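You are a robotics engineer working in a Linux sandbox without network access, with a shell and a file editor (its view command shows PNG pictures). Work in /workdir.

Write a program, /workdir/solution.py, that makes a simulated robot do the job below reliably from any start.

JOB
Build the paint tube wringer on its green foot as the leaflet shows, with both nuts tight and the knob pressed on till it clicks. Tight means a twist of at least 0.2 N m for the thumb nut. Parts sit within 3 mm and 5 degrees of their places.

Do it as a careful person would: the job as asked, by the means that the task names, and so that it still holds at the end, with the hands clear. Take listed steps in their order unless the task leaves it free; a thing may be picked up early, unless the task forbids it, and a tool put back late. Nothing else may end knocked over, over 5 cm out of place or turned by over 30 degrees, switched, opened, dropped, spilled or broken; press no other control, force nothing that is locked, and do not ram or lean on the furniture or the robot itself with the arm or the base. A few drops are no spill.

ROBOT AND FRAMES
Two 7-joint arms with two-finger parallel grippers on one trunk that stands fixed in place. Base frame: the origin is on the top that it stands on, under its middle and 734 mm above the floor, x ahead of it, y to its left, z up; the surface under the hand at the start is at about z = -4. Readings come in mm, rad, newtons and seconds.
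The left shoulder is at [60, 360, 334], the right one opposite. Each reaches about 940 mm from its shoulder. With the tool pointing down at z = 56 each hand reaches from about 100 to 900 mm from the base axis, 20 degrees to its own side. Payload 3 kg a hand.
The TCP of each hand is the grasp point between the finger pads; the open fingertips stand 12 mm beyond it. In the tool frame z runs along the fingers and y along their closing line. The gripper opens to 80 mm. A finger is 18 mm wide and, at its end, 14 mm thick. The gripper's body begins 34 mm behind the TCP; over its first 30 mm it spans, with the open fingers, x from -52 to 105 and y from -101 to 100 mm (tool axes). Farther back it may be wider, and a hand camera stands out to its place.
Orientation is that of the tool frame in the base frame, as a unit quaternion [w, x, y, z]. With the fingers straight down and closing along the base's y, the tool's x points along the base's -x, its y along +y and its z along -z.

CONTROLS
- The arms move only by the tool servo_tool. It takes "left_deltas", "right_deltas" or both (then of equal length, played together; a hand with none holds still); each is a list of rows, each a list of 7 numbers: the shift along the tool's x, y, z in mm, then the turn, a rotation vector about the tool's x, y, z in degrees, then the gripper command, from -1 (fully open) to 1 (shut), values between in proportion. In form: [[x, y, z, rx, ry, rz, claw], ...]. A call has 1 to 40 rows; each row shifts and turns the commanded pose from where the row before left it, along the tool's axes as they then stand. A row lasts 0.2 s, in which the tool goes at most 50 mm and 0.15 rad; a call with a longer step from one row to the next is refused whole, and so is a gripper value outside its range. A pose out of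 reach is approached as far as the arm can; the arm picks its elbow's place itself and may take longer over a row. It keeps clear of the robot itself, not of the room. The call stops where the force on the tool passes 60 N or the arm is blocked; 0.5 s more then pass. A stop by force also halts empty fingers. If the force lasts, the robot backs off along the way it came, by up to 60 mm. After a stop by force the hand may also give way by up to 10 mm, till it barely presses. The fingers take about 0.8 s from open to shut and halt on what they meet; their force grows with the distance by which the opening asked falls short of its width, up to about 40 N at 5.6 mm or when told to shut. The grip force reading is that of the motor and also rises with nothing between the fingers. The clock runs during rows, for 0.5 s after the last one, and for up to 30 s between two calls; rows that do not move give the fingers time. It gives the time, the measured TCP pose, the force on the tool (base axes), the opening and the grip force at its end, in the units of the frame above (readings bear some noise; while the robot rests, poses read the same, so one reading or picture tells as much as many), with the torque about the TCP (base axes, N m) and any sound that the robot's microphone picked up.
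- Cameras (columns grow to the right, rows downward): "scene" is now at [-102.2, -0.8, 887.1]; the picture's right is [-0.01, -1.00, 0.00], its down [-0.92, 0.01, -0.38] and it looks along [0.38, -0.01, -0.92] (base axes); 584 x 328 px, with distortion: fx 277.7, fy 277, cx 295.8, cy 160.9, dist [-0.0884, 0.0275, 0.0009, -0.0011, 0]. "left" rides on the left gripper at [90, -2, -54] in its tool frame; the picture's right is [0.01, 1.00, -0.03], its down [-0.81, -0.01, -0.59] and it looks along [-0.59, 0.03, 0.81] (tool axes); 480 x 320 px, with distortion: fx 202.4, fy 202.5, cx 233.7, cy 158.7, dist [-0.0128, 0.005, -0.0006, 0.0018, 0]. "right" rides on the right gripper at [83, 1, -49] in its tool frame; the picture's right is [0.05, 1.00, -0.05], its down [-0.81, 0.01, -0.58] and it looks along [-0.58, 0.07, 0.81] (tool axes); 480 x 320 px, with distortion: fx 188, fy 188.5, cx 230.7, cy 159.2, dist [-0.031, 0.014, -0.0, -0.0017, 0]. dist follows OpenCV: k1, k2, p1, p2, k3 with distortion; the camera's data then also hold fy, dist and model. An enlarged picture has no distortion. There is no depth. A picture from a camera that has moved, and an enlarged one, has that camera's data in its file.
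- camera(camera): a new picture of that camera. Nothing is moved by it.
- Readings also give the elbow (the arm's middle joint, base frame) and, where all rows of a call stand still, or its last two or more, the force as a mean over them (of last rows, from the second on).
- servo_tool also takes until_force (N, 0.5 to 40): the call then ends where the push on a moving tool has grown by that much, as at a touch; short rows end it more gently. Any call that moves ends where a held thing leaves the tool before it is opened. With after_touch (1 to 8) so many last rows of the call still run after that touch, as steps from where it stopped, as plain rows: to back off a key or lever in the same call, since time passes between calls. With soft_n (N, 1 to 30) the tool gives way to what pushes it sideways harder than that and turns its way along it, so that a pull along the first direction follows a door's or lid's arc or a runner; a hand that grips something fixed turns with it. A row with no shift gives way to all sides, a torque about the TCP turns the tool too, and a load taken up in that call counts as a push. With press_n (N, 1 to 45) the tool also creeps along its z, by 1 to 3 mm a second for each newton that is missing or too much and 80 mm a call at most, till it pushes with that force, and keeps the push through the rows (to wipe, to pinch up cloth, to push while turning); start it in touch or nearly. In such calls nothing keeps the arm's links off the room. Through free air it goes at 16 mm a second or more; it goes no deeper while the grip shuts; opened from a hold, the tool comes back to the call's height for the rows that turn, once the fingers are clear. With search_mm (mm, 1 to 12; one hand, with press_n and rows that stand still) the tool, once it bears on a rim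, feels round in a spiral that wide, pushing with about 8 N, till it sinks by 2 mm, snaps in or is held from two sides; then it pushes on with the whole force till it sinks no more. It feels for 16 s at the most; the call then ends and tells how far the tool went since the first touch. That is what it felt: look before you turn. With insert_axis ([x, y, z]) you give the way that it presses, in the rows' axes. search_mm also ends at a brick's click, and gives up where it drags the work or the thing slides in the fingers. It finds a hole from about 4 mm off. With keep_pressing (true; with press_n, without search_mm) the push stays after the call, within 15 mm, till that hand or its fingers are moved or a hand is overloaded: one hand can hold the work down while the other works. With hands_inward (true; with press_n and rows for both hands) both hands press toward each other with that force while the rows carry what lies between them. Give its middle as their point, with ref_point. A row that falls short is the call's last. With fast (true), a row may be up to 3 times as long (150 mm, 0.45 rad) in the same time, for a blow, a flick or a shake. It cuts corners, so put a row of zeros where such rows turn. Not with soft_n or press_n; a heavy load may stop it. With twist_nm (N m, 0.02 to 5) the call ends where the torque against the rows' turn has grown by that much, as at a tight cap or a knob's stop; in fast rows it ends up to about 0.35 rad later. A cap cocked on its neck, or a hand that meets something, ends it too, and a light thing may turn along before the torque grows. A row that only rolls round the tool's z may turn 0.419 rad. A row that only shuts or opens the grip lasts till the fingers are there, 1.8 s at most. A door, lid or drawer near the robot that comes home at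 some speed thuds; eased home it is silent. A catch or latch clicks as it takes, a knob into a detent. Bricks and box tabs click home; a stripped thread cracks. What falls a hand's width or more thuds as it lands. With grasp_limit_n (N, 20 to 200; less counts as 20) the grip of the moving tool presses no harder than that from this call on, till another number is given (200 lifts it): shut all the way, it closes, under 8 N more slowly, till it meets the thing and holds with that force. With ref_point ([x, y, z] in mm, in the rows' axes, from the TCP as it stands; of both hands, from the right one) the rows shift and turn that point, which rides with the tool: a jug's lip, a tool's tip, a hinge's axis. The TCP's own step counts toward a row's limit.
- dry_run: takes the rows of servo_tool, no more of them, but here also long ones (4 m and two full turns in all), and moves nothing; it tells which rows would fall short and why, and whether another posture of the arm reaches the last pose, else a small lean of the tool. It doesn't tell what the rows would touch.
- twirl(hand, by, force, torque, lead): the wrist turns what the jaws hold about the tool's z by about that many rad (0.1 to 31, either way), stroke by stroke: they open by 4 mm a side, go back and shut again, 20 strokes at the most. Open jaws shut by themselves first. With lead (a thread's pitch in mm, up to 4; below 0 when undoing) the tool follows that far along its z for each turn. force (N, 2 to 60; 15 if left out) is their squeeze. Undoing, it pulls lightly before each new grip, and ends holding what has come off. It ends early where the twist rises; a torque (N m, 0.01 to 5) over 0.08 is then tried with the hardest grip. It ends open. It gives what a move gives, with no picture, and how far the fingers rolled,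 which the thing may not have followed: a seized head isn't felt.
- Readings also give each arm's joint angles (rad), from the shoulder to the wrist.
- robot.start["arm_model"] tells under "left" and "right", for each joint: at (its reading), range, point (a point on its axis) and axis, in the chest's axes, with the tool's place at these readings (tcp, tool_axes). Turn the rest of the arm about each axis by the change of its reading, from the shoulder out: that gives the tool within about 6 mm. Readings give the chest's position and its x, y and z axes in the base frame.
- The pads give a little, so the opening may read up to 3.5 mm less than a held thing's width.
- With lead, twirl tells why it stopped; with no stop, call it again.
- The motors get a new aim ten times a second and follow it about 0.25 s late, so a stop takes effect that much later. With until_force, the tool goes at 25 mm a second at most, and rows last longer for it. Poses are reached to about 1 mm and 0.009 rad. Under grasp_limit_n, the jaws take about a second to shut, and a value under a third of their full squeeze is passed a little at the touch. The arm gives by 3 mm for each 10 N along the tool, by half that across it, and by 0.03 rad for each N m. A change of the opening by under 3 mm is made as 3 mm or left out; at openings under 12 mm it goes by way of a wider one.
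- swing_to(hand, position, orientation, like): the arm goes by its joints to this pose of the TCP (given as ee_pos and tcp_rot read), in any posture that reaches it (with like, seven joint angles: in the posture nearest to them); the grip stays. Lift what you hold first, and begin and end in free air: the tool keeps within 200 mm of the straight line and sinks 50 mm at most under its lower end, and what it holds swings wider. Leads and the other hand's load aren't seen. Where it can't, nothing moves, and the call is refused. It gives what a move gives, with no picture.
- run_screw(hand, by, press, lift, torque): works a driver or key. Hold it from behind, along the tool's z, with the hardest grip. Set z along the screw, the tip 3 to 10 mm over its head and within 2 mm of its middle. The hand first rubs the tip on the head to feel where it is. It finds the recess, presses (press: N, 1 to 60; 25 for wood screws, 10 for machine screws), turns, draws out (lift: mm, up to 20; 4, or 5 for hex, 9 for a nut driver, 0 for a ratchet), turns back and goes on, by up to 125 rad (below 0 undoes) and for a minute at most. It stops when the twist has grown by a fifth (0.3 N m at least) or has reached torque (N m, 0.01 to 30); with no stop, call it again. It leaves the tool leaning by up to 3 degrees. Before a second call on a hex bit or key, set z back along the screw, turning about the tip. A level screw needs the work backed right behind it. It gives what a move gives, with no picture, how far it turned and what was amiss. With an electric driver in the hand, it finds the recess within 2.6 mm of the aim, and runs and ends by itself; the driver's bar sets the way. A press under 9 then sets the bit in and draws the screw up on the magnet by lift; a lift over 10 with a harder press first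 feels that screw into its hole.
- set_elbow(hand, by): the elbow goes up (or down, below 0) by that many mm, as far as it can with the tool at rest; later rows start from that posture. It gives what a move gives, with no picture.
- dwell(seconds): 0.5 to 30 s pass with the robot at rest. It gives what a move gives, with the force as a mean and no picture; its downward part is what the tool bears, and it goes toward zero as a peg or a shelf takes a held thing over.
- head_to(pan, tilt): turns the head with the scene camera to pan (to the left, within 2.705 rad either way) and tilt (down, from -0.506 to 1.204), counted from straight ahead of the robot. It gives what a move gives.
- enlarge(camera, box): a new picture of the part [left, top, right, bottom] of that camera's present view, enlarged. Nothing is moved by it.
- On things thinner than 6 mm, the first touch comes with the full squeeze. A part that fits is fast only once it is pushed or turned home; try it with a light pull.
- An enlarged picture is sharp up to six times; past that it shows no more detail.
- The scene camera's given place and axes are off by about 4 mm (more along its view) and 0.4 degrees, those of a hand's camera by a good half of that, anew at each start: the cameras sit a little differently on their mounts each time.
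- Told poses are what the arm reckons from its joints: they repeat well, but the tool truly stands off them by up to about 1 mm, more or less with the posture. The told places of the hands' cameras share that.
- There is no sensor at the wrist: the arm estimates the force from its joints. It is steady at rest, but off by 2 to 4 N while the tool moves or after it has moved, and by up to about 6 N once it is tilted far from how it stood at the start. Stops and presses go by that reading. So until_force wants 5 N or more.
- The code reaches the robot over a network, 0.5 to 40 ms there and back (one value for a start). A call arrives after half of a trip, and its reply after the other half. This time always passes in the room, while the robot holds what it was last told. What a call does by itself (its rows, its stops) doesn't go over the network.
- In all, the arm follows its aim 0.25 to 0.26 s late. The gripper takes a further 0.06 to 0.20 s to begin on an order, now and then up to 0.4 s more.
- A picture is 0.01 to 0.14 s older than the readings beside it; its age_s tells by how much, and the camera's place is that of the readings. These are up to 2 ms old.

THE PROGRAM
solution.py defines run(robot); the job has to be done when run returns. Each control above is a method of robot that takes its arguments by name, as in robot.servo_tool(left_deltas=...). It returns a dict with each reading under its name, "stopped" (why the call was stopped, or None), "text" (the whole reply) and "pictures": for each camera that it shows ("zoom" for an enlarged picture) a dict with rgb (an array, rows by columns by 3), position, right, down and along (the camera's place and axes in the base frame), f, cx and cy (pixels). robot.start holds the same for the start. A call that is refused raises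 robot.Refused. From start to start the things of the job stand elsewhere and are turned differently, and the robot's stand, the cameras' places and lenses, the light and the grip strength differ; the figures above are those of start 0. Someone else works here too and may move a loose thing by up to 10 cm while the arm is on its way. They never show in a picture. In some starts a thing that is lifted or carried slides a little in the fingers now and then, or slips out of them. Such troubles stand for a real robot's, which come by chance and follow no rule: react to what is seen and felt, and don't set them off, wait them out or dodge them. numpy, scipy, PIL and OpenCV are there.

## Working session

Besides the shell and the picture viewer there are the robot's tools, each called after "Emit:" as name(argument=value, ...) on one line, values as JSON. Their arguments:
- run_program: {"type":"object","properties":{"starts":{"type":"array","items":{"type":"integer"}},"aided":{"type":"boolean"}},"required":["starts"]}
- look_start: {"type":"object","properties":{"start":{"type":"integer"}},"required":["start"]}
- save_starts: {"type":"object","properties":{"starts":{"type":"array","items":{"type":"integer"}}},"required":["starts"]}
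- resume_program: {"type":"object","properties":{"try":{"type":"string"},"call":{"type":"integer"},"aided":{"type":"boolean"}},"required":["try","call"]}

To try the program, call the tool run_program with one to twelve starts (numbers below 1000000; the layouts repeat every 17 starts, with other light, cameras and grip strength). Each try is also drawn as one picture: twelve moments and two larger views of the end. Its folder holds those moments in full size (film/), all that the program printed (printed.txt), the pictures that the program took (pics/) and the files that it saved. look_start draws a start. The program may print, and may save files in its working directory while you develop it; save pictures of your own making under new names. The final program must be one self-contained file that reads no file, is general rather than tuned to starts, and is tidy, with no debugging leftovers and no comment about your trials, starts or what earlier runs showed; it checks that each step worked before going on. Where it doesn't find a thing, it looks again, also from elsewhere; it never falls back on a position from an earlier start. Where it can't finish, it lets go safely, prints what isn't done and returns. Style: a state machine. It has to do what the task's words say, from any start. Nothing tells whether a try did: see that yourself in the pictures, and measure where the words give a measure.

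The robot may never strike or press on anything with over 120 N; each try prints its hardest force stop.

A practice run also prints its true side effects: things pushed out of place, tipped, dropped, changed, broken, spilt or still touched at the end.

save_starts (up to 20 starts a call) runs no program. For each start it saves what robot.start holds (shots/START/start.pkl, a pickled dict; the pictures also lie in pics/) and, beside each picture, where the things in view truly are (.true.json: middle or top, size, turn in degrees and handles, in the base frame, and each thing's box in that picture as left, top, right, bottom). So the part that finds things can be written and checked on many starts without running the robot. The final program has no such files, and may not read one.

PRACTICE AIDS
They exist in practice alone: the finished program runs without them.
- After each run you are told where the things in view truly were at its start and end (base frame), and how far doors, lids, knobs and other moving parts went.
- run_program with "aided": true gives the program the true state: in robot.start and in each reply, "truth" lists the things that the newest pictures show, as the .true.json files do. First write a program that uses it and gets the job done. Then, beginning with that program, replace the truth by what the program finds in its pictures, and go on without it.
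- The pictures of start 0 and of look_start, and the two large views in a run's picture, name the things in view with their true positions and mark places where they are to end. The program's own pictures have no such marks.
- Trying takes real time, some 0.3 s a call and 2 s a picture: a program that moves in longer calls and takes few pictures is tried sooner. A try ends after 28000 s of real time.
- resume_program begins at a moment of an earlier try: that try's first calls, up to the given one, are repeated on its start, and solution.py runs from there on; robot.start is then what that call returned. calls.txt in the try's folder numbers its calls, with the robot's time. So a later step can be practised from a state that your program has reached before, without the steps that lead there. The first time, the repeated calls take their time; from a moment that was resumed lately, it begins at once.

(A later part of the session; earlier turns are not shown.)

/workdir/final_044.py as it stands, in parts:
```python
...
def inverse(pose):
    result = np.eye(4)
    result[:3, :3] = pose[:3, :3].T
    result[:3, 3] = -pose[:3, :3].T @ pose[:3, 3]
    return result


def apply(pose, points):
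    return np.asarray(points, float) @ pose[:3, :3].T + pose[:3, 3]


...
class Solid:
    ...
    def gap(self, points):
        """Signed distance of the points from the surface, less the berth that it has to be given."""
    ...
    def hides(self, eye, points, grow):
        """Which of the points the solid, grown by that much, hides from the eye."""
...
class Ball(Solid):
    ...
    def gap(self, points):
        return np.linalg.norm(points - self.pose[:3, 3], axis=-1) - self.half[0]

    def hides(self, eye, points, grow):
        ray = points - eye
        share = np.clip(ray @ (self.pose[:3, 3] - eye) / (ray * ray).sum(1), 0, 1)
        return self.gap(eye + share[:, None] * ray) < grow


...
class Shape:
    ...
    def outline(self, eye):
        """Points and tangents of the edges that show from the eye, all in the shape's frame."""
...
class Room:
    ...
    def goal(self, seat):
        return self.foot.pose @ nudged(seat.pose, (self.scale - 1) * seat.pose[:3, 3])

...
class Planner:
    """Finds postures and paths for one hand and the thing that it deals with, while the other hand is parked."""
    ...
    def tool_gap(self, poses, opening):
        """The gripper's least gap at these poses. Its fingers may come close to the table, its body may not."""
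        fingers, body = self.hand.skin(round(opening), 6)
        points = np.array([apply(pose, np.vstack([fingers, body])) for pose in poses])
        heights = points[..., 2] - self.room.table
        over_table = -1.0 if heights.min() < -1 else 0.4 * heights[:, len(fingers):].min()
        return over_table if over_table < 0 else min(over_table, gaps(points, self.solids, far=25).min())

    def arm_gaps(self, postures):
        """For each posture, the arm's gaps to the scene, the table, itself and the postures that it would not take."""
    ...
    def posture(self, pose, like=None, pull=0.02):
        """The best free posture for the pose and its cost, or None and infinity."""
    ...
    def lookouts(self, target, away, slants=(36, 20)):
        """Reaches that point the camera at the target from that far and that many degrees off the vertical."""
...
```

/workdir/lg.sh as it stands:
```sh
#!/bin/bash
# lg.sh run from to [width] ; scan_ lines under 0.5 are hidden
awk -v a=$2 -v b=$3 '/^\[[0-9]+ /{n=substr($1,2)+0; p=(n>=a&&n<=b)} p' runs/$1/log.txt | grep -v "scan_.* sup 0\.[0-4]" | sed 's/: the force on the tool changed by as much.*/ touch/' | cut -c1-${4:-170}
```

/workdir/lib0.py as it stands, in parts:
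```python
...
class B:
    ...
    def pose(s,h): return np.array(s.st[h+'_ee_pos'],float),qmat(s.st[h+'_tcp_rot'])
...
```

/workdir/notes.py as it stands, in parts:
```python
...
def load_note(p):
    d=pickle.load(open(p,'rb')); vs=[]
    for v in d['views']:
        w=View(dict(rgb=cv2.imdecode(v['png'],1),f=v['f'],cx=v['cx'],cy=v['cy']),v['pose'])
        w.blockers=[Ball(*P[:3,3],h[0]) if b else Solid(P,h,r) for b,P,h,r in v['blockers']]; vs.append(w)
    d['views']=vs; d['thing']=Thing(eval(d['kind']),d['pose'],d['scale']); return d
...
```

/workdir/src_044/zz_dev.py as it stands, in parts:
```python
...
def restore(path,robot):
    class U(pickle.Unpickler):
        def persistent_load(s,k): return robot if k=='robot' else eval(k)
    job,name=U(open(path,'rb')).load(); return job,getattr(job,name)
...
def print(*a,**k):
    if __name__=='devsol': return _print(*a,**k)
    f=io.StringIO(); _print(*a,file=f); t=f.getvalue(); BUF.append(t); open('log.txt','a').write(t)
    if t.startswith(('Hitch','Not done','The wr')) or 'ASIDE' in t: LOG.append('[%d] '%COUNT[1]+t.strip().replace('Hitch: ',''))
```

View /tmp/a.png

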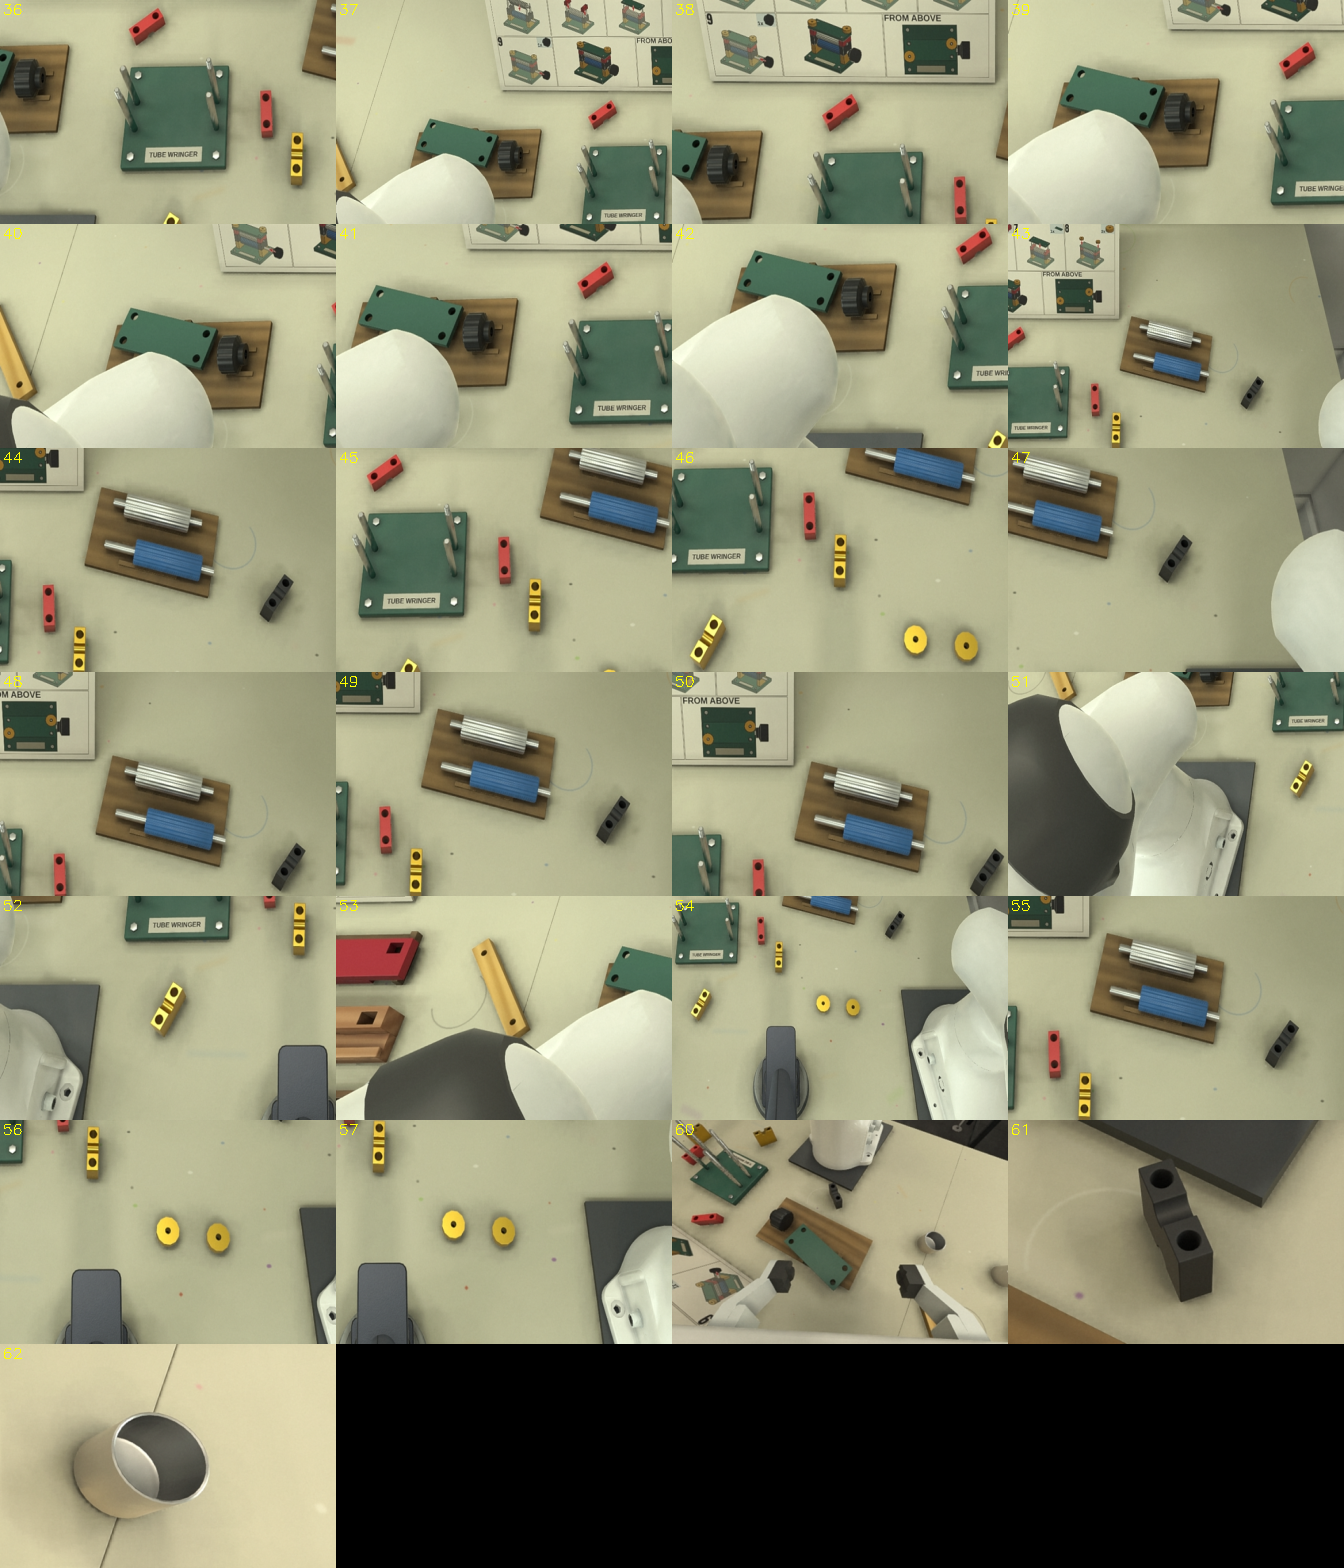

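View /tmp/b.png

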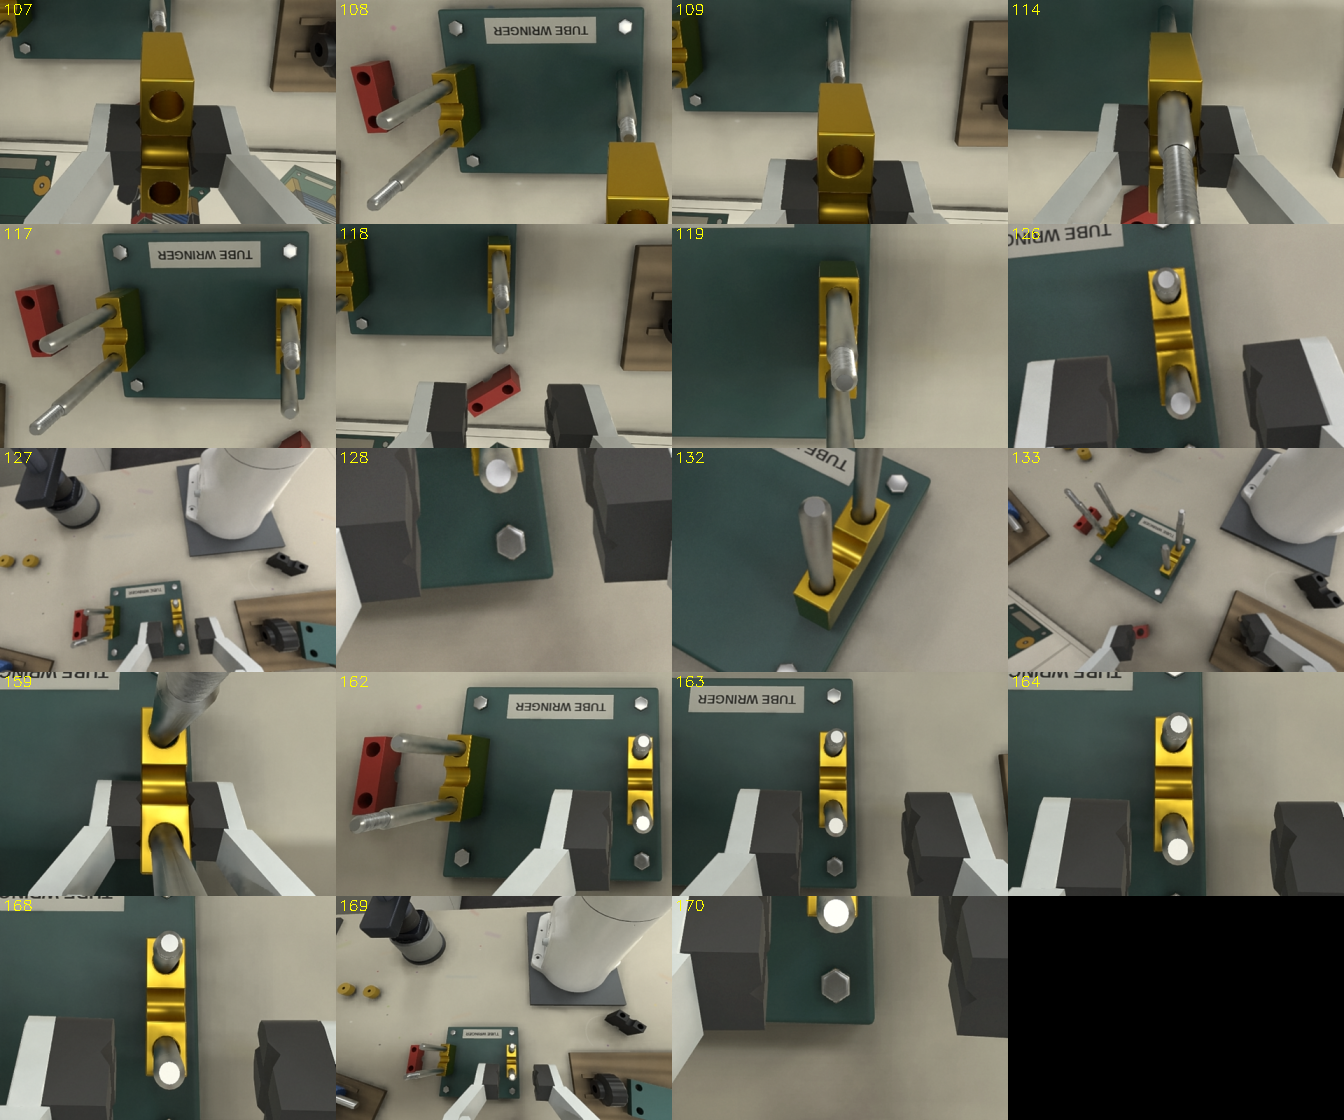

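```bash
cd /workdir; ./lg.sh 045_start133 0 60 170 | head -60; ./lg.sh 045_start133 195 262 170; grep -h -A3 -E '^\[.*\] check' runs/045_start*/log.txt | grep 'check brass' | cut -c1-100
```

```text
[0 0s] prepare
   pads 0.94 168.0
   handicap 0.0 [-0.7  1.7  0.4] [-0.   0.1  0.1]
   pads 0.91 157.0
   handicap 0.0 [ 0.1 -2.6  3.3] [-0.   0.   0.1]
[13 9s] seek_foot
   001 foot foot [265.9 158.    8.5] [0.  0.  0.8] sup 0.84/642 [0.84 1.05]
   leaflet 0.9 [428.6 200.1  -4.3] [ -0.2 -59.5  -0.2] [149.2  210.28  30.04]
[16 18s] measure_foot
   002 foot foot d [ 3.3 11.1  0.4] [0.1 0.4 0.2] sup 0.86/644 
   003 foot foot d [4.5 8.5 0.4] [ 0.5 -0.6  0.3] sup 0.82/650 
   004 foot foot d [ 3.8  7.2 -1.2] [-0.  -0.2 -0. ] sup 0.82/651 
   scale 1.064 [268.3 167.6   5.8] [269.6  168.25   5.72] [268.87 166.84   4.08]
[33 34s] true_up_head
   005 head foot d [-1.4 -9.4  0. ] [0. 0. 0.] sup 0.58/642 -7.569
[37 39s] survey
   006 scan_red top block [382.5 220.4   0.6] [ -0.1   0.2 126.8] sup 0.88/159 [0.87 1.  ]
   008 scan_black knob [306.6 365.9  20.2] [ 70.2 -68.7  70.2] sup 0.83/182 [0.24 0.79 1.  ]
   009 scan_green bridge plate [330.4 467.5  12.3] [  0.8   1.5 167.4] sup 0.92/173 [0.83 1.  ]
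   011 scan_blue drive roller [ 325.3 -115.7   12.8] [-79.6 -62.6 -78.9] sup 0.83/217 [0.79 1.  ]
   012 scan_red top block [270.4  46.8   2. ] [0.1 0.6 3.3] sup 0.93/166 [0.81 1.  ]
   013 scan_brass brass saddle [216.6   6.1   6.7] [ 0.2  0.3 -1.8] sup 0.87/198 [0.74 0.3  1.  ]
   014 scan_black spacer block [ 280.2 -260.4    7.4] [ -0.5  -0.4 138.2] sup 0.84/193 [0.77 0.42 1.  ]
   016 scan_steel top roller [ 388.6 -105.7   10. ] [ 59.  -75.3  59. ] sup 0.76/194 [0.71 1.  ]
   018 scan_steel top roller [ 383.1 -104.6   13.3] [ 55.8 -76.5  56.1] sup 0.51/175 [-0.92  1.  ]
   019 scan_brass brass saddle [130.8 168.8   5.8] [  0.9   0.8 150.5] sup 0.87/188 [0.82 0.35 1.  ]
   021 scan_brass thumb nut [ 126.4 -149.6   -0.7] [-0.   0.2 -0.3] sup 0.86/72 [0.13 0.86 1.  ]
   022 scan_brass thumb nut [133.  -87.3  -0.8] [ 0.1 -0.  -3.7] sup 0.84/72 [0.2  0.83 1.  ]
[60 102s] search
   025 scan_black spacer block [196.5 429.    8.3] [-0.3  0.  51.2] sup 0.89/188 [0.89 0.23 1.  ]
[200 583s] carry
   060 held brass saddle d [-0.2  0.3 -0. ] [-0.2 -0.2  0.2] sup 0.91/146 -0.351
[205 594s] align
   061 held brass saddle d [-0.1  0.3 -0.1] [ 0.1 -0.1 -0.1] sup 0.89/146 -0.351
   062 foot foot d [-1.1 -0.1 -0.3] [-0.1  0.4 -0.1] sup 0.77/216 0.84/124 0.808
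[210 600s] lower
   advanced -0.3 [-0.5  3.3  2.3]
   advanced -0.7 [-0.2  2.1  2.7]
   063 held brass saddle d [ 0.3 -0.1  0.2] [ 0.   0.2 -0.2] sup 0.92/136 -0.351
   lowered [ 0.2 -0.7 -0.6] [ 0.1  0.3 -0.1] [-0.2  2.1  2.7]
[215 609s] check
   064 foot foot d [-1.1 -0.4 -0. ] [-0.2  0.5 -0. ] sup 0.89/367 0.92/276 0.907
   065 check brass saddle d [0. 0. 0.] [0. 0. 0.] sup 0.00/0 
[219 612s] reject
Hitch: the left brass saddle is not fast in its place.
[219 612s] recover
[220 613s] choose
[220 613s] survey
   066 scan_brass brass saddle [267.8 222.9  19.3] [-0.6  0.3  0.9] sup 0.87/110 [0.63 0.28 1.  ]
[229 626s] choose
[229 656s] approach left brass saddle [268. 223.  19.] left cost 12.8 lean 49
[232 665s] inspect
   069 part brass saddle d [0.4 0.2 2.1] [ 0.5 -1.2 -0.2] sup 0.82/84 0.644
[234 670s] grasp
   070 near brass saddle d [ 0.1 -0.1  0.2] [ 0.1 -0.3  0.2] sup 0.62/74 
[240 678s] carry
   071 held brass saddle d [ 0.2 -0.7  0.6] [-0.2  1.2  0.2] sup 0.71/109 -0.098
[242 685s] align
   072 held brass saddle d [-0.1  0.2 -0.1] [-0.   0.  -0.2] sup 0.77/114 -0.098
   073 foot foot d [ 0.4  0.5 -0.2] [0.2 0.1 0.3] sup 0.80/297 0.81/82 0.806
[247 694s] lower
   advanced -0.0 [ 2.4  0.6 -0.6]
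   advanced -1.4 [ 1.4 -4.4  1.4]
   074 held brass saddle d [0.6 0.2 0.3] [-0.2 -2.6 -0.1] sup 0.67/52 -0.098
   lowered [ 0.2 -0.9 -1.1] [-0.2 -2.6 -0.2] [ 1.4 -4.4  1.4]
[252 715s] check
   075 foot foot d [ 0.3  0.5 -0.1] [0.4 0.2 0.3] sup 0.80/439 0.82/220 0.81
   076 check brass saddle d [ 0.2  0.7 -0.2] [-0.7  0.2 -0.7] sup 0.86/93 
[256 718s] accept
[256 718s] choose
[256 719s] approach drive roller [ 325. -116.   13.] right cost 2.6 lean 0
[261 724s] inspect
   077 part drive roller d [-1.1 -3.4  1.4] [-0.1  0.  -0. ] sup 1.01/180 0.991
   078 part top roller d [-1.7 -2.5  4.6] [-0.1  0.  -0.2] sup 0.95/169 0.908
   038 check brass saddle d [0.5 0.2 1.5] [0.  0.1 0.1] sup 0.80/118 
   049 check brass saddle d [-0.   0.1 -2.4] [179.4 -10.4   0.3] sup 0.84/78 
   039 check brass saddle d [ 0.3 -0.7  0.3] [-0.4 -0.   0.1] sup 0.92/130 
   048 check brass saddle d [1.  0.6 4.5] [  13.  -178.6   -0.4] sup 0.88/103 
   037 check brass saddle d [-0.3 -0.2 -0. ] [-0.2 -0.2  0.2] sup 0.96/131 
   055 check brass saddle d [-0.6 -0.5  0.9] [-0.3  0.1  0.7] sup 0.93/86 
   028 check brass saddle d [-0.7  0.1 -0.3] [-0.9 -0.4  0.1] sup 0.84/108 
   036 check brass saddle d [-0.2  0.1 -1.8] [-0.6 -0.6 -0.1] sup 0.81/99 
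   037 check brass saddle d [ 0.  -0.5  2.3] [-0.7 -0.5  1.1] sup 0.76/109 
   052 check brass saddle d [ 0.3  0.5 -0.7] [178.3  19.8   0.8] sup 0.73/97 
   029 check brass saddle d [-0.1  0.4  0. ] [ 0.2  0.  -1.1] sup 0.95/137 
   038 check brass saddle d [ 0.   0.5 -0.1] [ 0.2  0.3 -0.4] sup 0.77/141 
   032 check brass saddle d [ 0.3 -0.6  0.5] [-0.5 -0.3 -0.3] sup 0.94/134 
   042 check brass saddle d [-0.7  0.6 -0.6] [-0.2 -0.4 -0. ] sup 0.78/109 
   030 check brass saddle d [ 0.2 -0.5  0.7] [-0.4 -0.1 -0.1] sup 0.95/129 
   040 check brass saddle d [ 0.1 -0.   1.5] [-0.6  0.2 -0.1] sup 0.88/107 
   027 check brass saddle d [ 0.  -0.9  0.6] [-0.5  0.1 -0.2] sup 0.89/128 
   037 check brass saddle d [ 0.   0.4 -0.1] [0.2 0.1 0.6] sup 0.72/119 
   037 check brass saddle d [ 0.8 -0.2  0.3] [-1.2 -0.3  0.1] sup 0.93/107 
   065 check brass saddle d [0. 0. 0.] [0. 0. 0.] sup 0.00/0 
   076 check brass saddle d [ 0.2  0.7 -0.2] [-0.7  0.2 -0.7] sup 0.86/93 
   028 check brass saddle d [-0.5 -0.3 -0.1] [-0.3 -0.4 -0.4] sup 0.78/132 
   039 check brass saddle d [-0.6  0.5  0.2] [ 0.  -0.2 -0.1] sup 0.84/130 
   033 check brass saddle d [-0.5  0.5  0.8] [-0.1 -0.1  0.8] sup 0.89/112 
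   042 check brass saddle d [ 0.1 -0.   1.2] [-0.4 -0.1 -0.5] sup 0.91/99 
```

```bash
cd /workdir; cat src/c_vision.py; cat src/zz_dev.py | head -34
```

```text
# ---------------------------------------------------------------------------------------- edge fitting

class View:
    """A picture without distortion, its camera's pose, and the solids known to stand before it."""

    def __init__(self, picture, pose):
        self.rgb, self.pose, self.blockers = np.asarray(picture["rgb"]), pose, []
        self.f, self.centre = picture["f"], np.array([picture["cx"], picture["cy"]])
        self.eye = pose[:3, 3]
        self.size = np.array(self.rgb.shape[1::-1])
        smooth = cv2.GaussianBlur(self.rgb.astype(np.float32), (0, 0), 0.8)
        self.slopes = [cv2.Scharr(smooth, -1, *order, scale=1 / 32) for order in ((1, 0), (0, 1))]
        grain = float(np.median(np.linalg.norm(self.slopes[0][::3, ::3], axis=2)))
        self.faint = 2.5 * grain + 0.02 * cv2.blur(smooth.mean(2), (9, 9))
        self.charts = {}

    def project(self, points):
        local = (points - self.eye) @ self.pose[:3, :3]
        depth = np.maximum(local[..., 2:], 1.0)
        return self.f * local[..., :2] / depth + self.centre

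    def rays(self, pixels):
        flat = (np.asarray(pixels, float) - self.centre) / self.f
        return unit(flat @ self.pose[:3, :2].T + self.pose[:3, 2])

    def on_level(self, pixels, height):
        rays = self.rays(pixels)
        return self.eye + rays * (height - self.eye[2]) / np.minimum(rays[..., 2:], -1e-3)

    def pixels_per_mm(self, point):
        return self.f / max((point - self.eye) @ self.pose[:3, 2], 1.0)

    def behind(self, solids, place=None, radius=0.0):
        """The same view with these solids before it too, as far as they may hide anything near the place."""
        if place is None:
            ray = self.rays(self.size / 2)
            spread = math.acos(min(ray @ self.rays((0, 0)), ray @ self.rays(self.size)))
        else:
            ray, spread = unit(place - self.eye), math.asin(min(radius / np.linalg.norm(place - self.eye), 1))
        result = copy.copy(self)
        result.blockers = list(self.blockers)
        for solid in solids:
            line = solid.pose[:3, 3] - self.eye
            share = np.linalg.norm(solid.half) / np.linalg.norm(line)
            if share >= 1 or unit(line) @ ray > math.cos(spread + math.asin(share)):
                result.blockers.append(solid)
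        return result

    def shows(self, points, grow=0.5):
        pixels = self.project(points)
        return ((pixels > 3) & (pixels < self.size - 4)).all(1) & in_sight(self.eye, points, self.blockers, grow)

    def trace(self, shape, pose):
        """The visible edge points of the shape, with their pixels and their normals in the picture."""
        points, tangents = shape.outline(apply(inverse(pose), self.eye))
        points, tangents = apply(pose, points), tangents @ pose[:3, :3].T
        shown = self.shows(points)
        points, tangents = points[shown], tangents[shown]
        pixels = self.project(points)
        along = unit(self.project(points + 0.1 * tangents) - pixels)
        return points, pixels, along[:, ::-1] * (1, -1)

    def edges_across(self, pixels, normals, reach):
        """Offsets and strengths (0 to 1) of the picture's edges that cross each normal."""
        offsets = np.arange(-reach - 1, reach + 2, dtype=float)
        spots = (pixels[:, None] + offsets[:, None] * normals[:, None]).astype(np.float32)
        gx, gy, faint = [cv2.remap(image, spots, None, cv2.INTER_LINEAR, borderMode=cv2.BORDER_REPLICATE)
                         for image in (*self.slopes, self.faint)]
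        across = np.linalg.norm(gx * normals[:, None, :1] + gy * normals[:, None, 1:], axis=2)
        aligned = across ** 2 / ((gx ** 2 + gy ** 2).sum(2) + 1e-6)
        before, here, after = across[:, :-2], across[:, 1:-1], across[:, 2:]
        strength = (across ** 2 / (across ** 2 + faint ** 2 + 1e-6)) ** 2 * np.clip((aligned - 0.7) / 0.2, 0, 1)
        fine = np.clip(0.5 * (after - before) / (2 * here - before - after + 1e-6), -0.5, 0.5)
        return offsets[1:-1] + fine, strength[:, 1:-1] * ((here >= before) & (here > after))

    def nearness(self, step):
        """For eight directions, on a grid of that step, how near an edge across that direction is."""
        if step not in self.charts:
            gx, gy = self.slopes
            xx, xy, yy = (gx * gx).sum(2), (gx * gy).sum(2), (gy * gy).sum(2)
            angle, slope = 0.5 * np.arctan2(2 * xy, xx - yy), np.sqrt(xx + yy) / (self.faint + 1e-3)
            vector = [np.clip(100 * slope * wave(angle), -2e4, 2e4).astype(np.int16) for wave in (np.cos, np.sin)]
            ridge = cv2.Canny(*vector, 70, 110, L2gradient=True) > 0
            layers = []
            for direction in np.arange(8) * math.pi / 8:
                aligned = ridge & (np.abs(np.cos(angle - direction)) > math.cos(22 * DEG))
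                away = [cv2.distanceTransform(np.uint8(~edges), cv2.DIST_L2, 3)[::step, ::step]
                        for edges in (aligned, aligned & (slope > 3))]
                layers.append(np.exp(-0.5 * (np.minimum(away, 99) / (1.5 * step)) ** 2).mean(0))
            self.charts[step] = np.array(layers)
        return self.charts[step]

    def sensitivity(self, points, pixels, normals):
        """By how many pixels each point moves along its normal for 1 mm along each base axis."""
        depth = (points - self.eye) @ self.pose[:3, 2]
        local = np.column_stack([self.f * normals, -((pixels - self.centre) * normals).sum(1)])
        return local @ self.pose[:3, :3].T / depth[:, None]


def support(shape, pose, views, slack=0.25, unseen=0.0):
    """The share of the shape's edges that the pictures bear out, with edges along and across it counting alike.

    Edges that fall together count once. Those and edges that are out of sight count as missing with weight `unseen`.
    """
    found, due = np.zeros((2, 2)), np.eye(2)
    for view in views:
        _, pixels, normals = view.trace(shape, pose)
        density = view.pixels_per_mm(pose[:3, 3])
        near, apart = max(0.9, slack * density), pixels - pixels[:, None]
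        shares = 1 / ((np.abs(apart @ normals[..., None])[..., 0] < near) & (np.abs(normals @ normals.T) > 0.9)
                      & (np.linalg.norm(apart, axis=2) < 0.5 * shape.spacing * density)).sum(1)
        hidden = len(shape.outline(apply(inverse(pose), view.eye))[0]) - shares.sum()
        due += normals.T * shares @ normals + np.eye(2) * max(unseen * hidden, 25 - shares.sum()) / 2
        if len(pixels):
            offsets, strength = view.edges_across(pixels, normals, math.ceil(near))
            found += normals.T * shares * np.minimum(2 * (strength * (np.abs(offsets) < near)).max(1), 1) @ normals
    return float(np.trace(np.linalg.solve(due, found)) / 2 / shape.clarity)


def slide(shape, poses, view, reach, normal=Z, count=4, grain=0.5):
    """Slides each pose by up to `reach` mm, square to the normal, to match the picture; gives the best."""
    density = view.pixels_per_mm(poses[0][:3, 3])
    step = max(1, round(grain * density))
    span = min(math.ceil(reach * density / step), 70)
    charts = np.pad(view.nearness(step), ((0, 0), (span, span + 1), (span, span + 1)))
    windows = np.lib.stride_tricks.sliding_window_view(charts, (2 * span + 1,) * 2, (1, 2))
    found = []
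    for pose in poses:
        _, pixels, normals = view.trace(shape, pose)
        column, row = np.round(pixels / step).astype(int).T
        direction = np.round(np.arctan2(normals[:, 1], normals[:, 0]) * 8 / math.pi).astype(int) % 8
        scores = windows[direction, row, column].sum(0) / max(len(pixels), 30)
        best = np.array(np.unravel_index(scores.argmax(), scores.shape))[::-1]
        ray = view.rays(view.project(pose[:3, 3]) + step * (best - span))
        middle = view.eye + ray * ((pose[:3, 3] - view.eye) @ normal) / (ray @ normal)
        found.append((scores.max(), nudged(pose, middle - pose[:3, 3]) if len(pixels) else pose))
    return [pose for _, pose in sorted(found, key=lambda pair: -pair[0])[:count]]


def fit(shape, pose, views, doubt, reach=3.0):
    """Draws the shape onto the pictures' edges from within `reach` mm; gives its pose and its growth.

    `doubt` has as columns the ways in which the pose may be off, each as shift (3), turn (3), growth (1).
    """
    state, first, growth = np.zeros(doubt.shape[1]), pose, 1.0
    for span in (reach, reach / 2, reach / 4, 0.0):
        rows, offsets, strengths, spans = [], [], [], []
        pixel_spans = [max(3, round(span * view.pixels_per_mm(pose[:3, 3]))) for view in views]
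        for view, pixel_span in zip(views, pixel_spans):
            points, pixels, normals = view.trace(shape.scaled(growth), pose)
            if len(points):
                pull, arm = view.sensitivity(points, pixels, normals), points - pose[:3, 3]
                rows.append(np.column_stack([pull, np.cross(arm, pull), (arm * pull).sum(1)]) @ doubt)
                offset, strength = view.edges_across(pixels, normals, min(max(pixel_spans), 80))
                offsets.append(offset)
                strengths.append(strength)
                spans.append(np.full(len(points), pixel_span))
        if not rows:
            break
        rows, offsets, strengths, spans = map(np.concatenate, (rows, offsets, strengths, spans))
        offsets = offsets + (rows @ state)[:, None]
        for share in np.geomspace(0.5, 0.17, 8):
            width = share * spans
            weights = strengths * np.exp(-0.5 * ((offsets - (rows @ state)[:, None]) / width[:, None]) ** 2)
            total = weights.sum(1)
            wanted = (weights * offsets).sum(1) / (total + 1e-9)
            weighted = rows.T * (total / (total + 0.2) / (2.5 * width) ** 2)
            state = np.linalg.solve(weighted @ rows + np.eye(len(state)), weighted @ wanted)
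        change = doubt @ state
        pose, growth = nudged(first, change[:3], change[3:6]), 1 + change[6]
    return pose, growth


def best_of(sightings):
    """The sighting with the most support. A sighting is a support and a pose."""
    return max(sightings, key=lambda sighting: sighting[0])


def best_fit(shape, seeds, views, doubt, reach=3.0, unseen=0.0):
    """The best sighting among the fits from these seeds."""
    poses = [fit(shape, seed, views, doubt, reach)[0] for seed in seeds]
    return best_of((support(shape, pose, views, unseen=unseen), pose) for pose in poses)


def nearer_and_farther(pose, view):
    return [nudged(pose, step * unit(pose[:3, 3] - view.eye)) for step in (0, -2, 2, -4, 4, -7, 7)]


def doubts(step, degrees, growth=0.0, axes=np.eye(4)):
    """The `doubt` of a fit, from shifts along and turns about the axes of a pose."""
    result = np.zeros((7, 7))
    result[:3, :3] = axes[:3, :3] * step
    result[3:6, 3:6] = axes[:3, :3] * np.multiply(degrees, DEG)
    result[6, 6] = growth
    return result



import sys,time,pickle,os; sys.path.insert(0,'/workdir')
np.set_printoptions(precision=2,suppress=True,linewidth=200)
ps=lambda P:'%s %s'%(P[:3,3].round(1),Rotation.from_matrix(P[:3,:3]).as_rotvec(degrees=True).round(1))
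COUNT=[0,0]
OUT=['.',True]
def note(tag,thing,views,extra=None,old=None):
    COUNT[0]+=1; pose=thing.pose
    if old is not None: old=thing.turned_like(old,pose)
    if OUT[1]: print('   %03d %s %s'%(COUNT[0],tag,thing.kind.name),ps(pose) if old is None else 'd %s %s'%((pose[:3,3]-old[:3,3]).round(1),(turn_between(old,pose)/DEG).round(1)),'sup',*['%.2f/%d'%(support(thing.shape,pose,[v]),len(v.trace(thing.shape,pose)[0])) for v in views],'' if extra is None else np.round(extra,3),flush=True)
    if OUT[0]=='.': pickle.dump(dict(tag=tag,kind=[k for k,v in globals().items() if v is thing.kind][0],pose=pose,scale=thing.scale,old=old,extra=extra,views=[dict(png=cv2.imencode('.png',v.rgb)[1],f=v.f,cx=v.centre[0],cy=v.centre[1],pose=v.pose,blockers=[(isinstance(b,Ball),b.pose,b.half,b.is_round) for b in v.blockers]) for v in views]),open('n%03d.pkl'%COUNT[0],'wb'))
    for i,v in enumerate(views):
        im=np.uint8(np.clip(v.rgb[...,::-1]*max(1,110/v.rgb.mean()),0,255)).copy()
        for u in v.trace(thing.shape,pose)[1]: cv2.circle(im,tuple(np.round(u*8).astype(int).tolist()),4,(0,255,0),-1,cv2.LINE_AA,3)
        cv2.imwrite(OUT[0]+'/d%03d_%s%d.jpg'%(COUNT[0],tag,i),im)
class Proxy:
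    def __init__(s,r): s.__dict__['r']=r
    def __getattr__(s,n):
        a=getattr(s.r,n)
        if n in('start','Refused'): return a
        def f(**k):
            COUNT[1]+=1
            try: r=a(**k)
            except s.r.Refused as e: print('   REFUSED',n,e); raise
            s.__dict__['last']=r
            if r.get('stopped'): print('   STOP',n,r['stopped'])
            for l in r['text'].split('\n'):
                if 'sound' in l or 'heard' in l: print('   ',l)
            return r
        return f
def save(job,state):
    class P(pickle.Pickler):
        def persistent_id(s,o):
```

```bash
cd /workdir; python3 build.py >/dev/null; cp final_044.py solution.py; cat dev.py; sed -n 60,241p src/a_geom.py; ls runs/045_start133/job0*.pkl | tr '\n' ' '
```

```text
# offline access to the dev build (restore saved jobs)
import types,build
G={'__name__':'devsol'}
import sys
m=types.ModuleType('devsol'); sys.modules['devsol']=m
exec(compile(build.source(True),'solution.py','exec'),m.__dict__)
globals().update({k:v for k,v in m.__dict__.items() if not k.startswith('__')})
    return vectors / (np.linalg.norm(vectors, axis=-1, keepdims=True) + 1e-12)


def turn_between(a, b):
    """The rotation vector, in base axes, that turns pose a as pose b is turned."""
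    return Rotation.from_matrix(b[:3, :3] @ a[:3, :3].T).as_rotvec()


def nudged(pose, step=(0, 0, 0), rotation=(0, 0, 0)):
    """The pose shifted, and turned about its own origin, both in base axes."""
    result = turn(rotation) @ pose
    result[:3, 3] = pose[:3, 3] + step
    return result


def distance(a, b):
    return float(np.linalg.norm(a[:3, 3] - b[:3, 3]))


def angle_between(a, b):
    return float(np.linalg.norm(turn_between(a, b)))


class Solid:
    """A box or, if round, a cylinder about its z, given by its middle's pose and its half sizes."""

    def __init__(self, pose, half, is_round=False, berth=0.0):
        self.pose, self.half, self.is_round, self.berth = pose, np.asarray(half, float), is_round, berth

    def moved(self, pose):
        return Solid(pose @ self.pose, self.half, self.is_round)

    def local(self, points):
        return (points - self.pose[:3, 3]) @ self.pose[:3, :3]

    def gap(self, points):
        """Signed distance of the points from the surface, less the berth that it has to be given."""
        p = np.abs(self.local(points))
        if self.is_round:
            q = np.stack([np.hypot(p[..., 0], p[..., 1]), p[..., 2]], -1) - self.half[1:]
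        else:
            q = p - self.half
        return np.linalg.norm(np.maximum(q, 0), axis=-1) + np.minimum(q.max(-1), 0) - self.berth

    def corners(self):
        return apply(self.pose, self.half * list(itertools.product((-1, 1), repeat=3)))

    def skin(self, spacing):
        """Points all over the surface."""
        ticks = [np.linspace(-1, 1, math.ceil(2 * half / spacing) + 1) for half in self.half]
        grid = np.stack(np.meshgrid(*ticks), -1).reshape(-1, 3)
        grid = grid[np.abs(grid).max(1) == 1]
        if self.is_round:
            grid[:, :2] = unit(grid[:, :2]) * np.abs(grid[:, :2]).max(1, keepdims=True)
        return apply(self.pose, grid * self.half)

    def hides(self, eye, points, grow):
        """Which of the points the solid, grown by that much, hides from the eye."""
        half = np.maximum(self.half + grow, 1e-3)
        start = self.local(eye)
        ray = self.local(points) - start + 1e-9
        low, high = (-half - start) / ray, (half - start) / ray
        enter, leave = np.minimum(low, high), np.maximum(low, high)
        if self.is_round:
            a, b = (ray[:, :2] ** 2).sum(1), ray[:, :2] @ start[:2]
            root = np.sqrt(np.maximum(b * b - a * (start[:2] @ start[:2] - half[0] ** 2), 0))
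            enter[:, 0], leave[:, 0] = (-b - root) / a, (-b + root) / a
        return np.maximum(enter.max(1), 0) < np.minimum(leave.min(1), 1)


class Ball(Solid):
    def __init__(self, x, y, z, radius):
        super().__init__(shift(x, y, z), [radius] * 3)

    def gap(self, points):
        return np.linalg.norm(points - self.pose[:3, 3], axis=-1) - self.half[0]

    def hides(self, eye, points, grow):
        ray = points - eye
        share = np.clip(ray @ (self.pose[:3, 3] - eye) / (ray * ray).sum(1), 0, 1)
        return self.gap(eye + share[:, None] * ray) < grow


def box(low, high, berth=0.0):
    low, high = np.asarray(low, float), np.asarray(high, float)
    return Solid(shift(*(low + high) / 2), np.abs(high - low) / 2, False, berth)


def rod(x, y, radius, bottom, top, berth=0.0):
    return Solid(shift(x, y, (bottom + top) / 2), (radius, radius, abs(top - bottom) / 2), True, berth)


def gaps(points, solids, radii=0.0, far=40.0):
    """For each row of points, or of balls with these radii, the least gap to the solids, up to `far`."""
    flat = points.reshape(-1, 3)
    reach = float(far + np.max(radii))
    found = np.full(len(flat), reach)
    low, high = flat.min(0), flat.max(0)
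    for solid in solids:
        middle, extent = solid.pose[:3, 3], np.abs(solid.pose[:3, :3]) @ solid.half + reach + solid.berth
        if (middle + extent > low).all() and (middle - extent < high).all():
            near = np.flatnonzero(np.abs(flat[:, 2] - middle[2]) < extent[2])
            near = near[(np.abs(flat[near, :2] - middle[:2]) < extent[:2]).all(1)]
            found[near] = np.minimum(found[near], solid.gap(flat[near]))
    return np.minimum((found.reshape(points.shape[:-1]) - radii).min(-1), far)


def in_sight(eye, points, solids, grow=0.5):
    """Which of the points none of the solids hides from the eye."""
    return ~np.any([np.zeros(len(points), bool)] + [solid.hides(eye, points, grow) for solid in solids], axis=0)


class Shape:
    """A rigid thing in its own frame: its solids, and points along the edges that show in a picture."""

    def __init__(self, solids, spacing, clarity=1.0):
        self.solids, self.spacing = solids, spacing
        self.clarity = clarity              # under 1 where flutes or a shine blur the edges
        self.edges = np.zeros((0, 9))       # point, tangent, the side from which alone it shows or zeros
        self.flanks = np.zeros((0, 5))      # point on an axis along z, radius, growth of the radius
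        self.bores = np.zeros((0, 4))       # holes along z to see through: x, y, radius, half their length

    def steps(self, length, least=2):
        count = max(least, round(length / self.spacing))
        return (np.arange(count) + 0.5) / count

    def line(self, *corners):
        for a, b in zip(np.array(corners, float), np.array(corners[1:], float)):
            t = self.steps(np.linalg.norm(b - a))[:, None]
            self.edges = np.vstack([self.edges, np.hstack([a + t * (b - a), unit(b - a) + 0 * t, 0 * t * a])])

    def rectangle(self, x0, x1, y0, y1, z):
        self.line((x0, y0, z), (x1, y0, z), (x1, y1, z), (x0, y1, z), (x0, y0, z))

    def arc(self, middle, radius, u=X, v=Y, start=0.0, end=2 * math.pi, seen_from=(0, 0, 0)):
        angle = start + (end - start) * self.steps(radius * (end - start), round(2.5 * (end - start)))[:, None]
        points = middle + radius * (np.cos(angle) * u + np.sin(angle) * v)
        tangents = np.cos(angle) * v - np.sin(angle) * u
        self.edges = np.vstack([self.edges, np.hstack([points, tangents, 0 * points + seen_from])])

    def bore(self, x, y, radius, half):
        self.bores = np.vstack([self.bores, (x, y, radius, half)])
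        for z in (-half, half):
            self.arc((x, y, z), radius)

    def lathe(self, x, y, *profile, weight=1.0):
        """The outline of a turned surface, from (z, radius) pairs."""
        for (z0, r0), (z1, r1) in zip(profile, profile[1:]):
            rows = [(x, y, z0 + t * (z1 - z0), r0 + t * (r1 - r0), (r1 - r0) / (z1 - z0))
                    for t in self.steps(weight * abs(z1 - z0))]
            self.flanks = np.vstack([self.flanks, rows])

    def scaled(self, factor):
        result = Shape([Solid(nudged(s.pose, (factor - 1) * s.pose[:3, 3]), factor * s.half, s.is_round)
                        for s in self.solids], self.spacing, self.clarity)
        result.edges = self.edges * ([factor] * 3 + [1] * 6)
        result.flanks = self.flanks * ([factor] * 4 + [1])
        result.bores = self.bores * factor
        return result

    def at(self, pose):
        return [solid.moved(pose) for solid in self.solids]

    def outline(self, eye):
        """Points and tangents of the edges that show from the eye, all in the shape's frame."""
        middle, radius, growth = self.flanks[:, :3], self.flanks[:, 3], self.flanks[:, 4]
        sight = eye - middle
        cosine = (radius + growth * sight[:, 2]) / (np.hypot(sight[:, 0], sight[:, 1]) + 1e-9)
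        rows = [self.edges[((eye - self.edges[:, :3]) * self.edges[:, 6:]).sum(1) >= 0, :6]]
        for side in (-1, 1):
            angle = np.arctan2(sight[:, 1], sight[:, 0]) + side * np.arccos(np.clip(cosine, -1, 1))
            out = np.stack([np.cos(angle), np.sin(angle), 0 * angle], -1)
            flank = np.hstack([middle + radius[:, None] * out, unit(Z + growth[:, None] * out)])
            rows.append(flank[np.abs(cosine) < 1])
        rows = np.vstack(rows)
        points, sight = rows[:, :3], eye - rows[:, :3]
        shown = in_sight(eye, points, self.solids, -0.2)
        for x, y, radius, half in self.bores:
            ends = [points + sight * (z - points[:, 2:]) / (sight[:, 2:] + 1e-9) for z in (-half, half)]
            shown |= np.all([np.hypot(end[:, 0] - x, end[:, 1] - y) < radius + 0.01 for end in ends], axis=0)
        return points[shown], rows[shown, 3:]

runs/045_start133/job0037.pkl runs/045_start133/job0066.pkl runs/045_start133/job0083.pkl runs/045_start133/job0093.pkl runs/045_start133/job0097.pkl runs/045_start133/job0111.pkl runs/045_start133/job0113.pkl runs/045_start133/job0123.pkl runs/045_start133/job0135.pkl runs/045_start133/job0137.pkl runs/045_start133/job0160.pkl runs/045_start133/job0177.pkl runs/045_start133/job0189.pkl runs/045_start133/job0205.pkl runs/045_start133/job0215.pkl runs/045_start133/job0219.pkl runs/045_start133/job0220.pkl runs/045_start133/job0229.pkl runs/045_start133/job0242.pkl runs/045_start133/job0252.pkl runs/045_start133/job0256.pkl runs/045_start133/job0274.pkl runs/045_start133/job0282.pkl runs/045_start133/job0286.pkl runs/045_start133/job0305.pkl runs/045_start133/job0315.pkl runs/045_start133/job0319.pkl runs/045_start133/job0333.pkl runs/045_start133/job0343.pkl runs/045_start133/job0347.pkl runs/045_start133/job0362.pkl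 runs/045_start133/job0370.pkl runs/045_start133/job0374.pkl runs/045_start133/job0390.pkl runs/045_start133/job0400.pkl runs/045_start133/job0404.pkl runs/045_start133/job0418.pkl runs/045_start133/job0428.pkl runs/045_start133/job0432.pkl runs/045_start133/job0451.pkl runs/045_start133/job0459.pkl runs/045_start133/job0463.pkl runs/045_start133/job0478.pkl runs/045_start133/job0487.pkl runs/045_start133/job0501.pkl runs/045_start133/job0505.pkl runs/045_start133/job0519.pkl runs/045_start133/job0528.pkl runs/045_start133/job0547.pkl runs/045_start133/job0551.pkl runs/045_start133/job0558.pkl runs/045_start133/job0559.pkl runs/045_start133/job0563.pkl runs/045_start133/job0564.pkl runs/045_start133/job0578.pkl runs/045_start133/job0589.pkl runs/045_start133/job0593.pkl 
```

```bash
cd /workdir; cat > /tmp/a.py <<'EOF'
from notes import *
d=load_note('runs/045_start133/n065.pkl'); v=d['views'][0]; t=d['thing']
pts,_=t.shape.outline(apply(inverse(t.pose),v.eye)); pts=apply(t.pose,pts)
print('eye',v.eye,len(pts))
for b in v.blockers:
    h=b.hides(v.eye,pts,0.5).mean()
    if h: print(type(b).__name__,b.pose[:3,3],b.half,h,b.gap(v.eye))
job,_=restore('runs/045_start133/job0219.pkl',None)
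room=job.room; goal=room.goal(job.seat)
for how in ((200,(50,36)),(200,),(220,),(260,(50,36)),(300,(50,36))):
    for hand in room.hands:
        L=Planner(room,hand).lookouts(goal[:3,3],*how)
        print(how,hand.name,len(L),[round(r.cost,1) for r in L])
for hand in room.hands:
    print(hand.name,hand.posture,hand.barred)
h=job.hand
print('tool gap',Planner(room,h).tool_gap([h.pose],h.width),Planner(room,h).arm_gaps(h.posture[None]))
EOF
python3 - < /tmp/a.py; for s in 121 122 126; do grep -A7 -E 'check brass saddle d .*17[89]\.' runs/045_start$s/log.txt | cut -c1-120; done
```

```text
eye [266.42 278.37 243.01] 173
Solid [267.54 275.4  152.9 ] [ 21. 102.  13.] 0.45664739884393063 69.11523566653324
Solid [268.92 167.56  -1.18] [60.66 68.64  6.38] 0.1676300578034682 241.52340223145032
Solid [252.05 222.09  50.96] [ 4.26  4.26 45.76] 0.09248554913294797 155.8796740277046
Solid [283.97 222.63  50.96] [ 4.26  4.26 45.76] 0.09248554913294797 156.00196938107172
(200, (50, 36)) left 0 []
(200, (50, 36)) right 0 []
(200,) left 3 [np.float64(1.4), np.float64(2.7), np.float64(6.3)]
(200,) right 2 [np.float64(3.4), np.float64(4.2)]
(220,) left 2 [np.float64(1.9), np.float64(2.5)]
(220,) right 2 [np.float64(3.2), np.float64(4.3)]
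(260, (50, 36)) left 4 [np.float64(0.3), np.float64(1.2), np.float64(1.2), np.float64(1.6)]
(260, (50, 36)) right 3 [np.float64(2.3), np.float64(2.4), np.float64(3.6)]
(300, (50, 36)) left 7 [np.float64(0.3), np.float64(1.0), np.float64(1.2), np.float64(1.7), np.float64(1.8), np.float64(1.9), np.float64(3.1)]
(300, (50, 36)) right 4 [np.float64(2.2), np.float64(2.3), np.float64(3.5), np.float64(5.6)]
left [-0.81  0.23  0.42  2.96  1.19  1.48  0.  ] []
right [-0.67 -0.8  -0.02  2.5  -0.01  1.44 -0.49] []
tool gap 20.315259235522916 [[ 40.    94.88  90.1  160.  ]]
   049 check brass saddle d [-0.   0.1 -2.4] [179.4 -10.4   0.3] sup 0.84/78 
   050 foot foot d [ 0.3 -0.1 -0.1] [-0.1 -0.4 -0. ] sup 0.80/571 0.82/550 0.809
   051 check brass saddle d [-0.   0.1  0. ] [-1.  -0.2  0. ] sup 0.83/126 
[166 601s] accept
[166 601s] choose
[166 602s] approach drive roller [ 322. -165.   11.] right cost 6.5 lean 1
[169 605s] inspect
   052 part drive roller d [ 0.9  5.7 -1.6] [ 0.1  0.  -0.2] sup 0.97/188 0.927
   048 check brass saddle d [1.  0.6 4.5] [  13.  -178.6   -0.4] sup 0.88/103 
   049 foot foot d [-0.3  0.3  0.5] [-0.3  0.1 -0. ] sup 0.78/500 0.78/500 0.783
   050 check brass saddle d [-0.7  0.2  0.6] [-1.2 -0.3  0.1] sup 0.93/143 
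[181 445s] accept
[181 445s] choose
[181 475s] reconsider
   051 part drive roller d [-2.7  1.2  1.2] [-1.3  0.4 -1.5] sup 0.95/195 0.891
   052 part top roller d [ 6.5 -1.7 -0.9] [-0.5  0.1 -0.4] sup 0.89/180 0.811
   052 check brass saddle d [ 0.3  0.5 -0.7] [178.3  19.8   0.8] sup 0.73/97 
   053 foot foot d [ 0.6  0.5 -0.5] [ 0.  -0.1 -0.1] sup 0.76/565 0.78/511 0.771
   054 check brass saddle d [ 0.3  0.  -0.1] [-1.1  0.2 -0.3] sup 0.75/126 
[176 364s] accept
[176 364s] choose
[176 367s] approach drive roller [352.  45.  18.] right cost 3.0 lean 0
[179 370s] inspect
   055 part drive roller d [ 4.1  0.4 -2.7] [ 0.4  0.1 -0.5] sup 1.03/188 0.981
```

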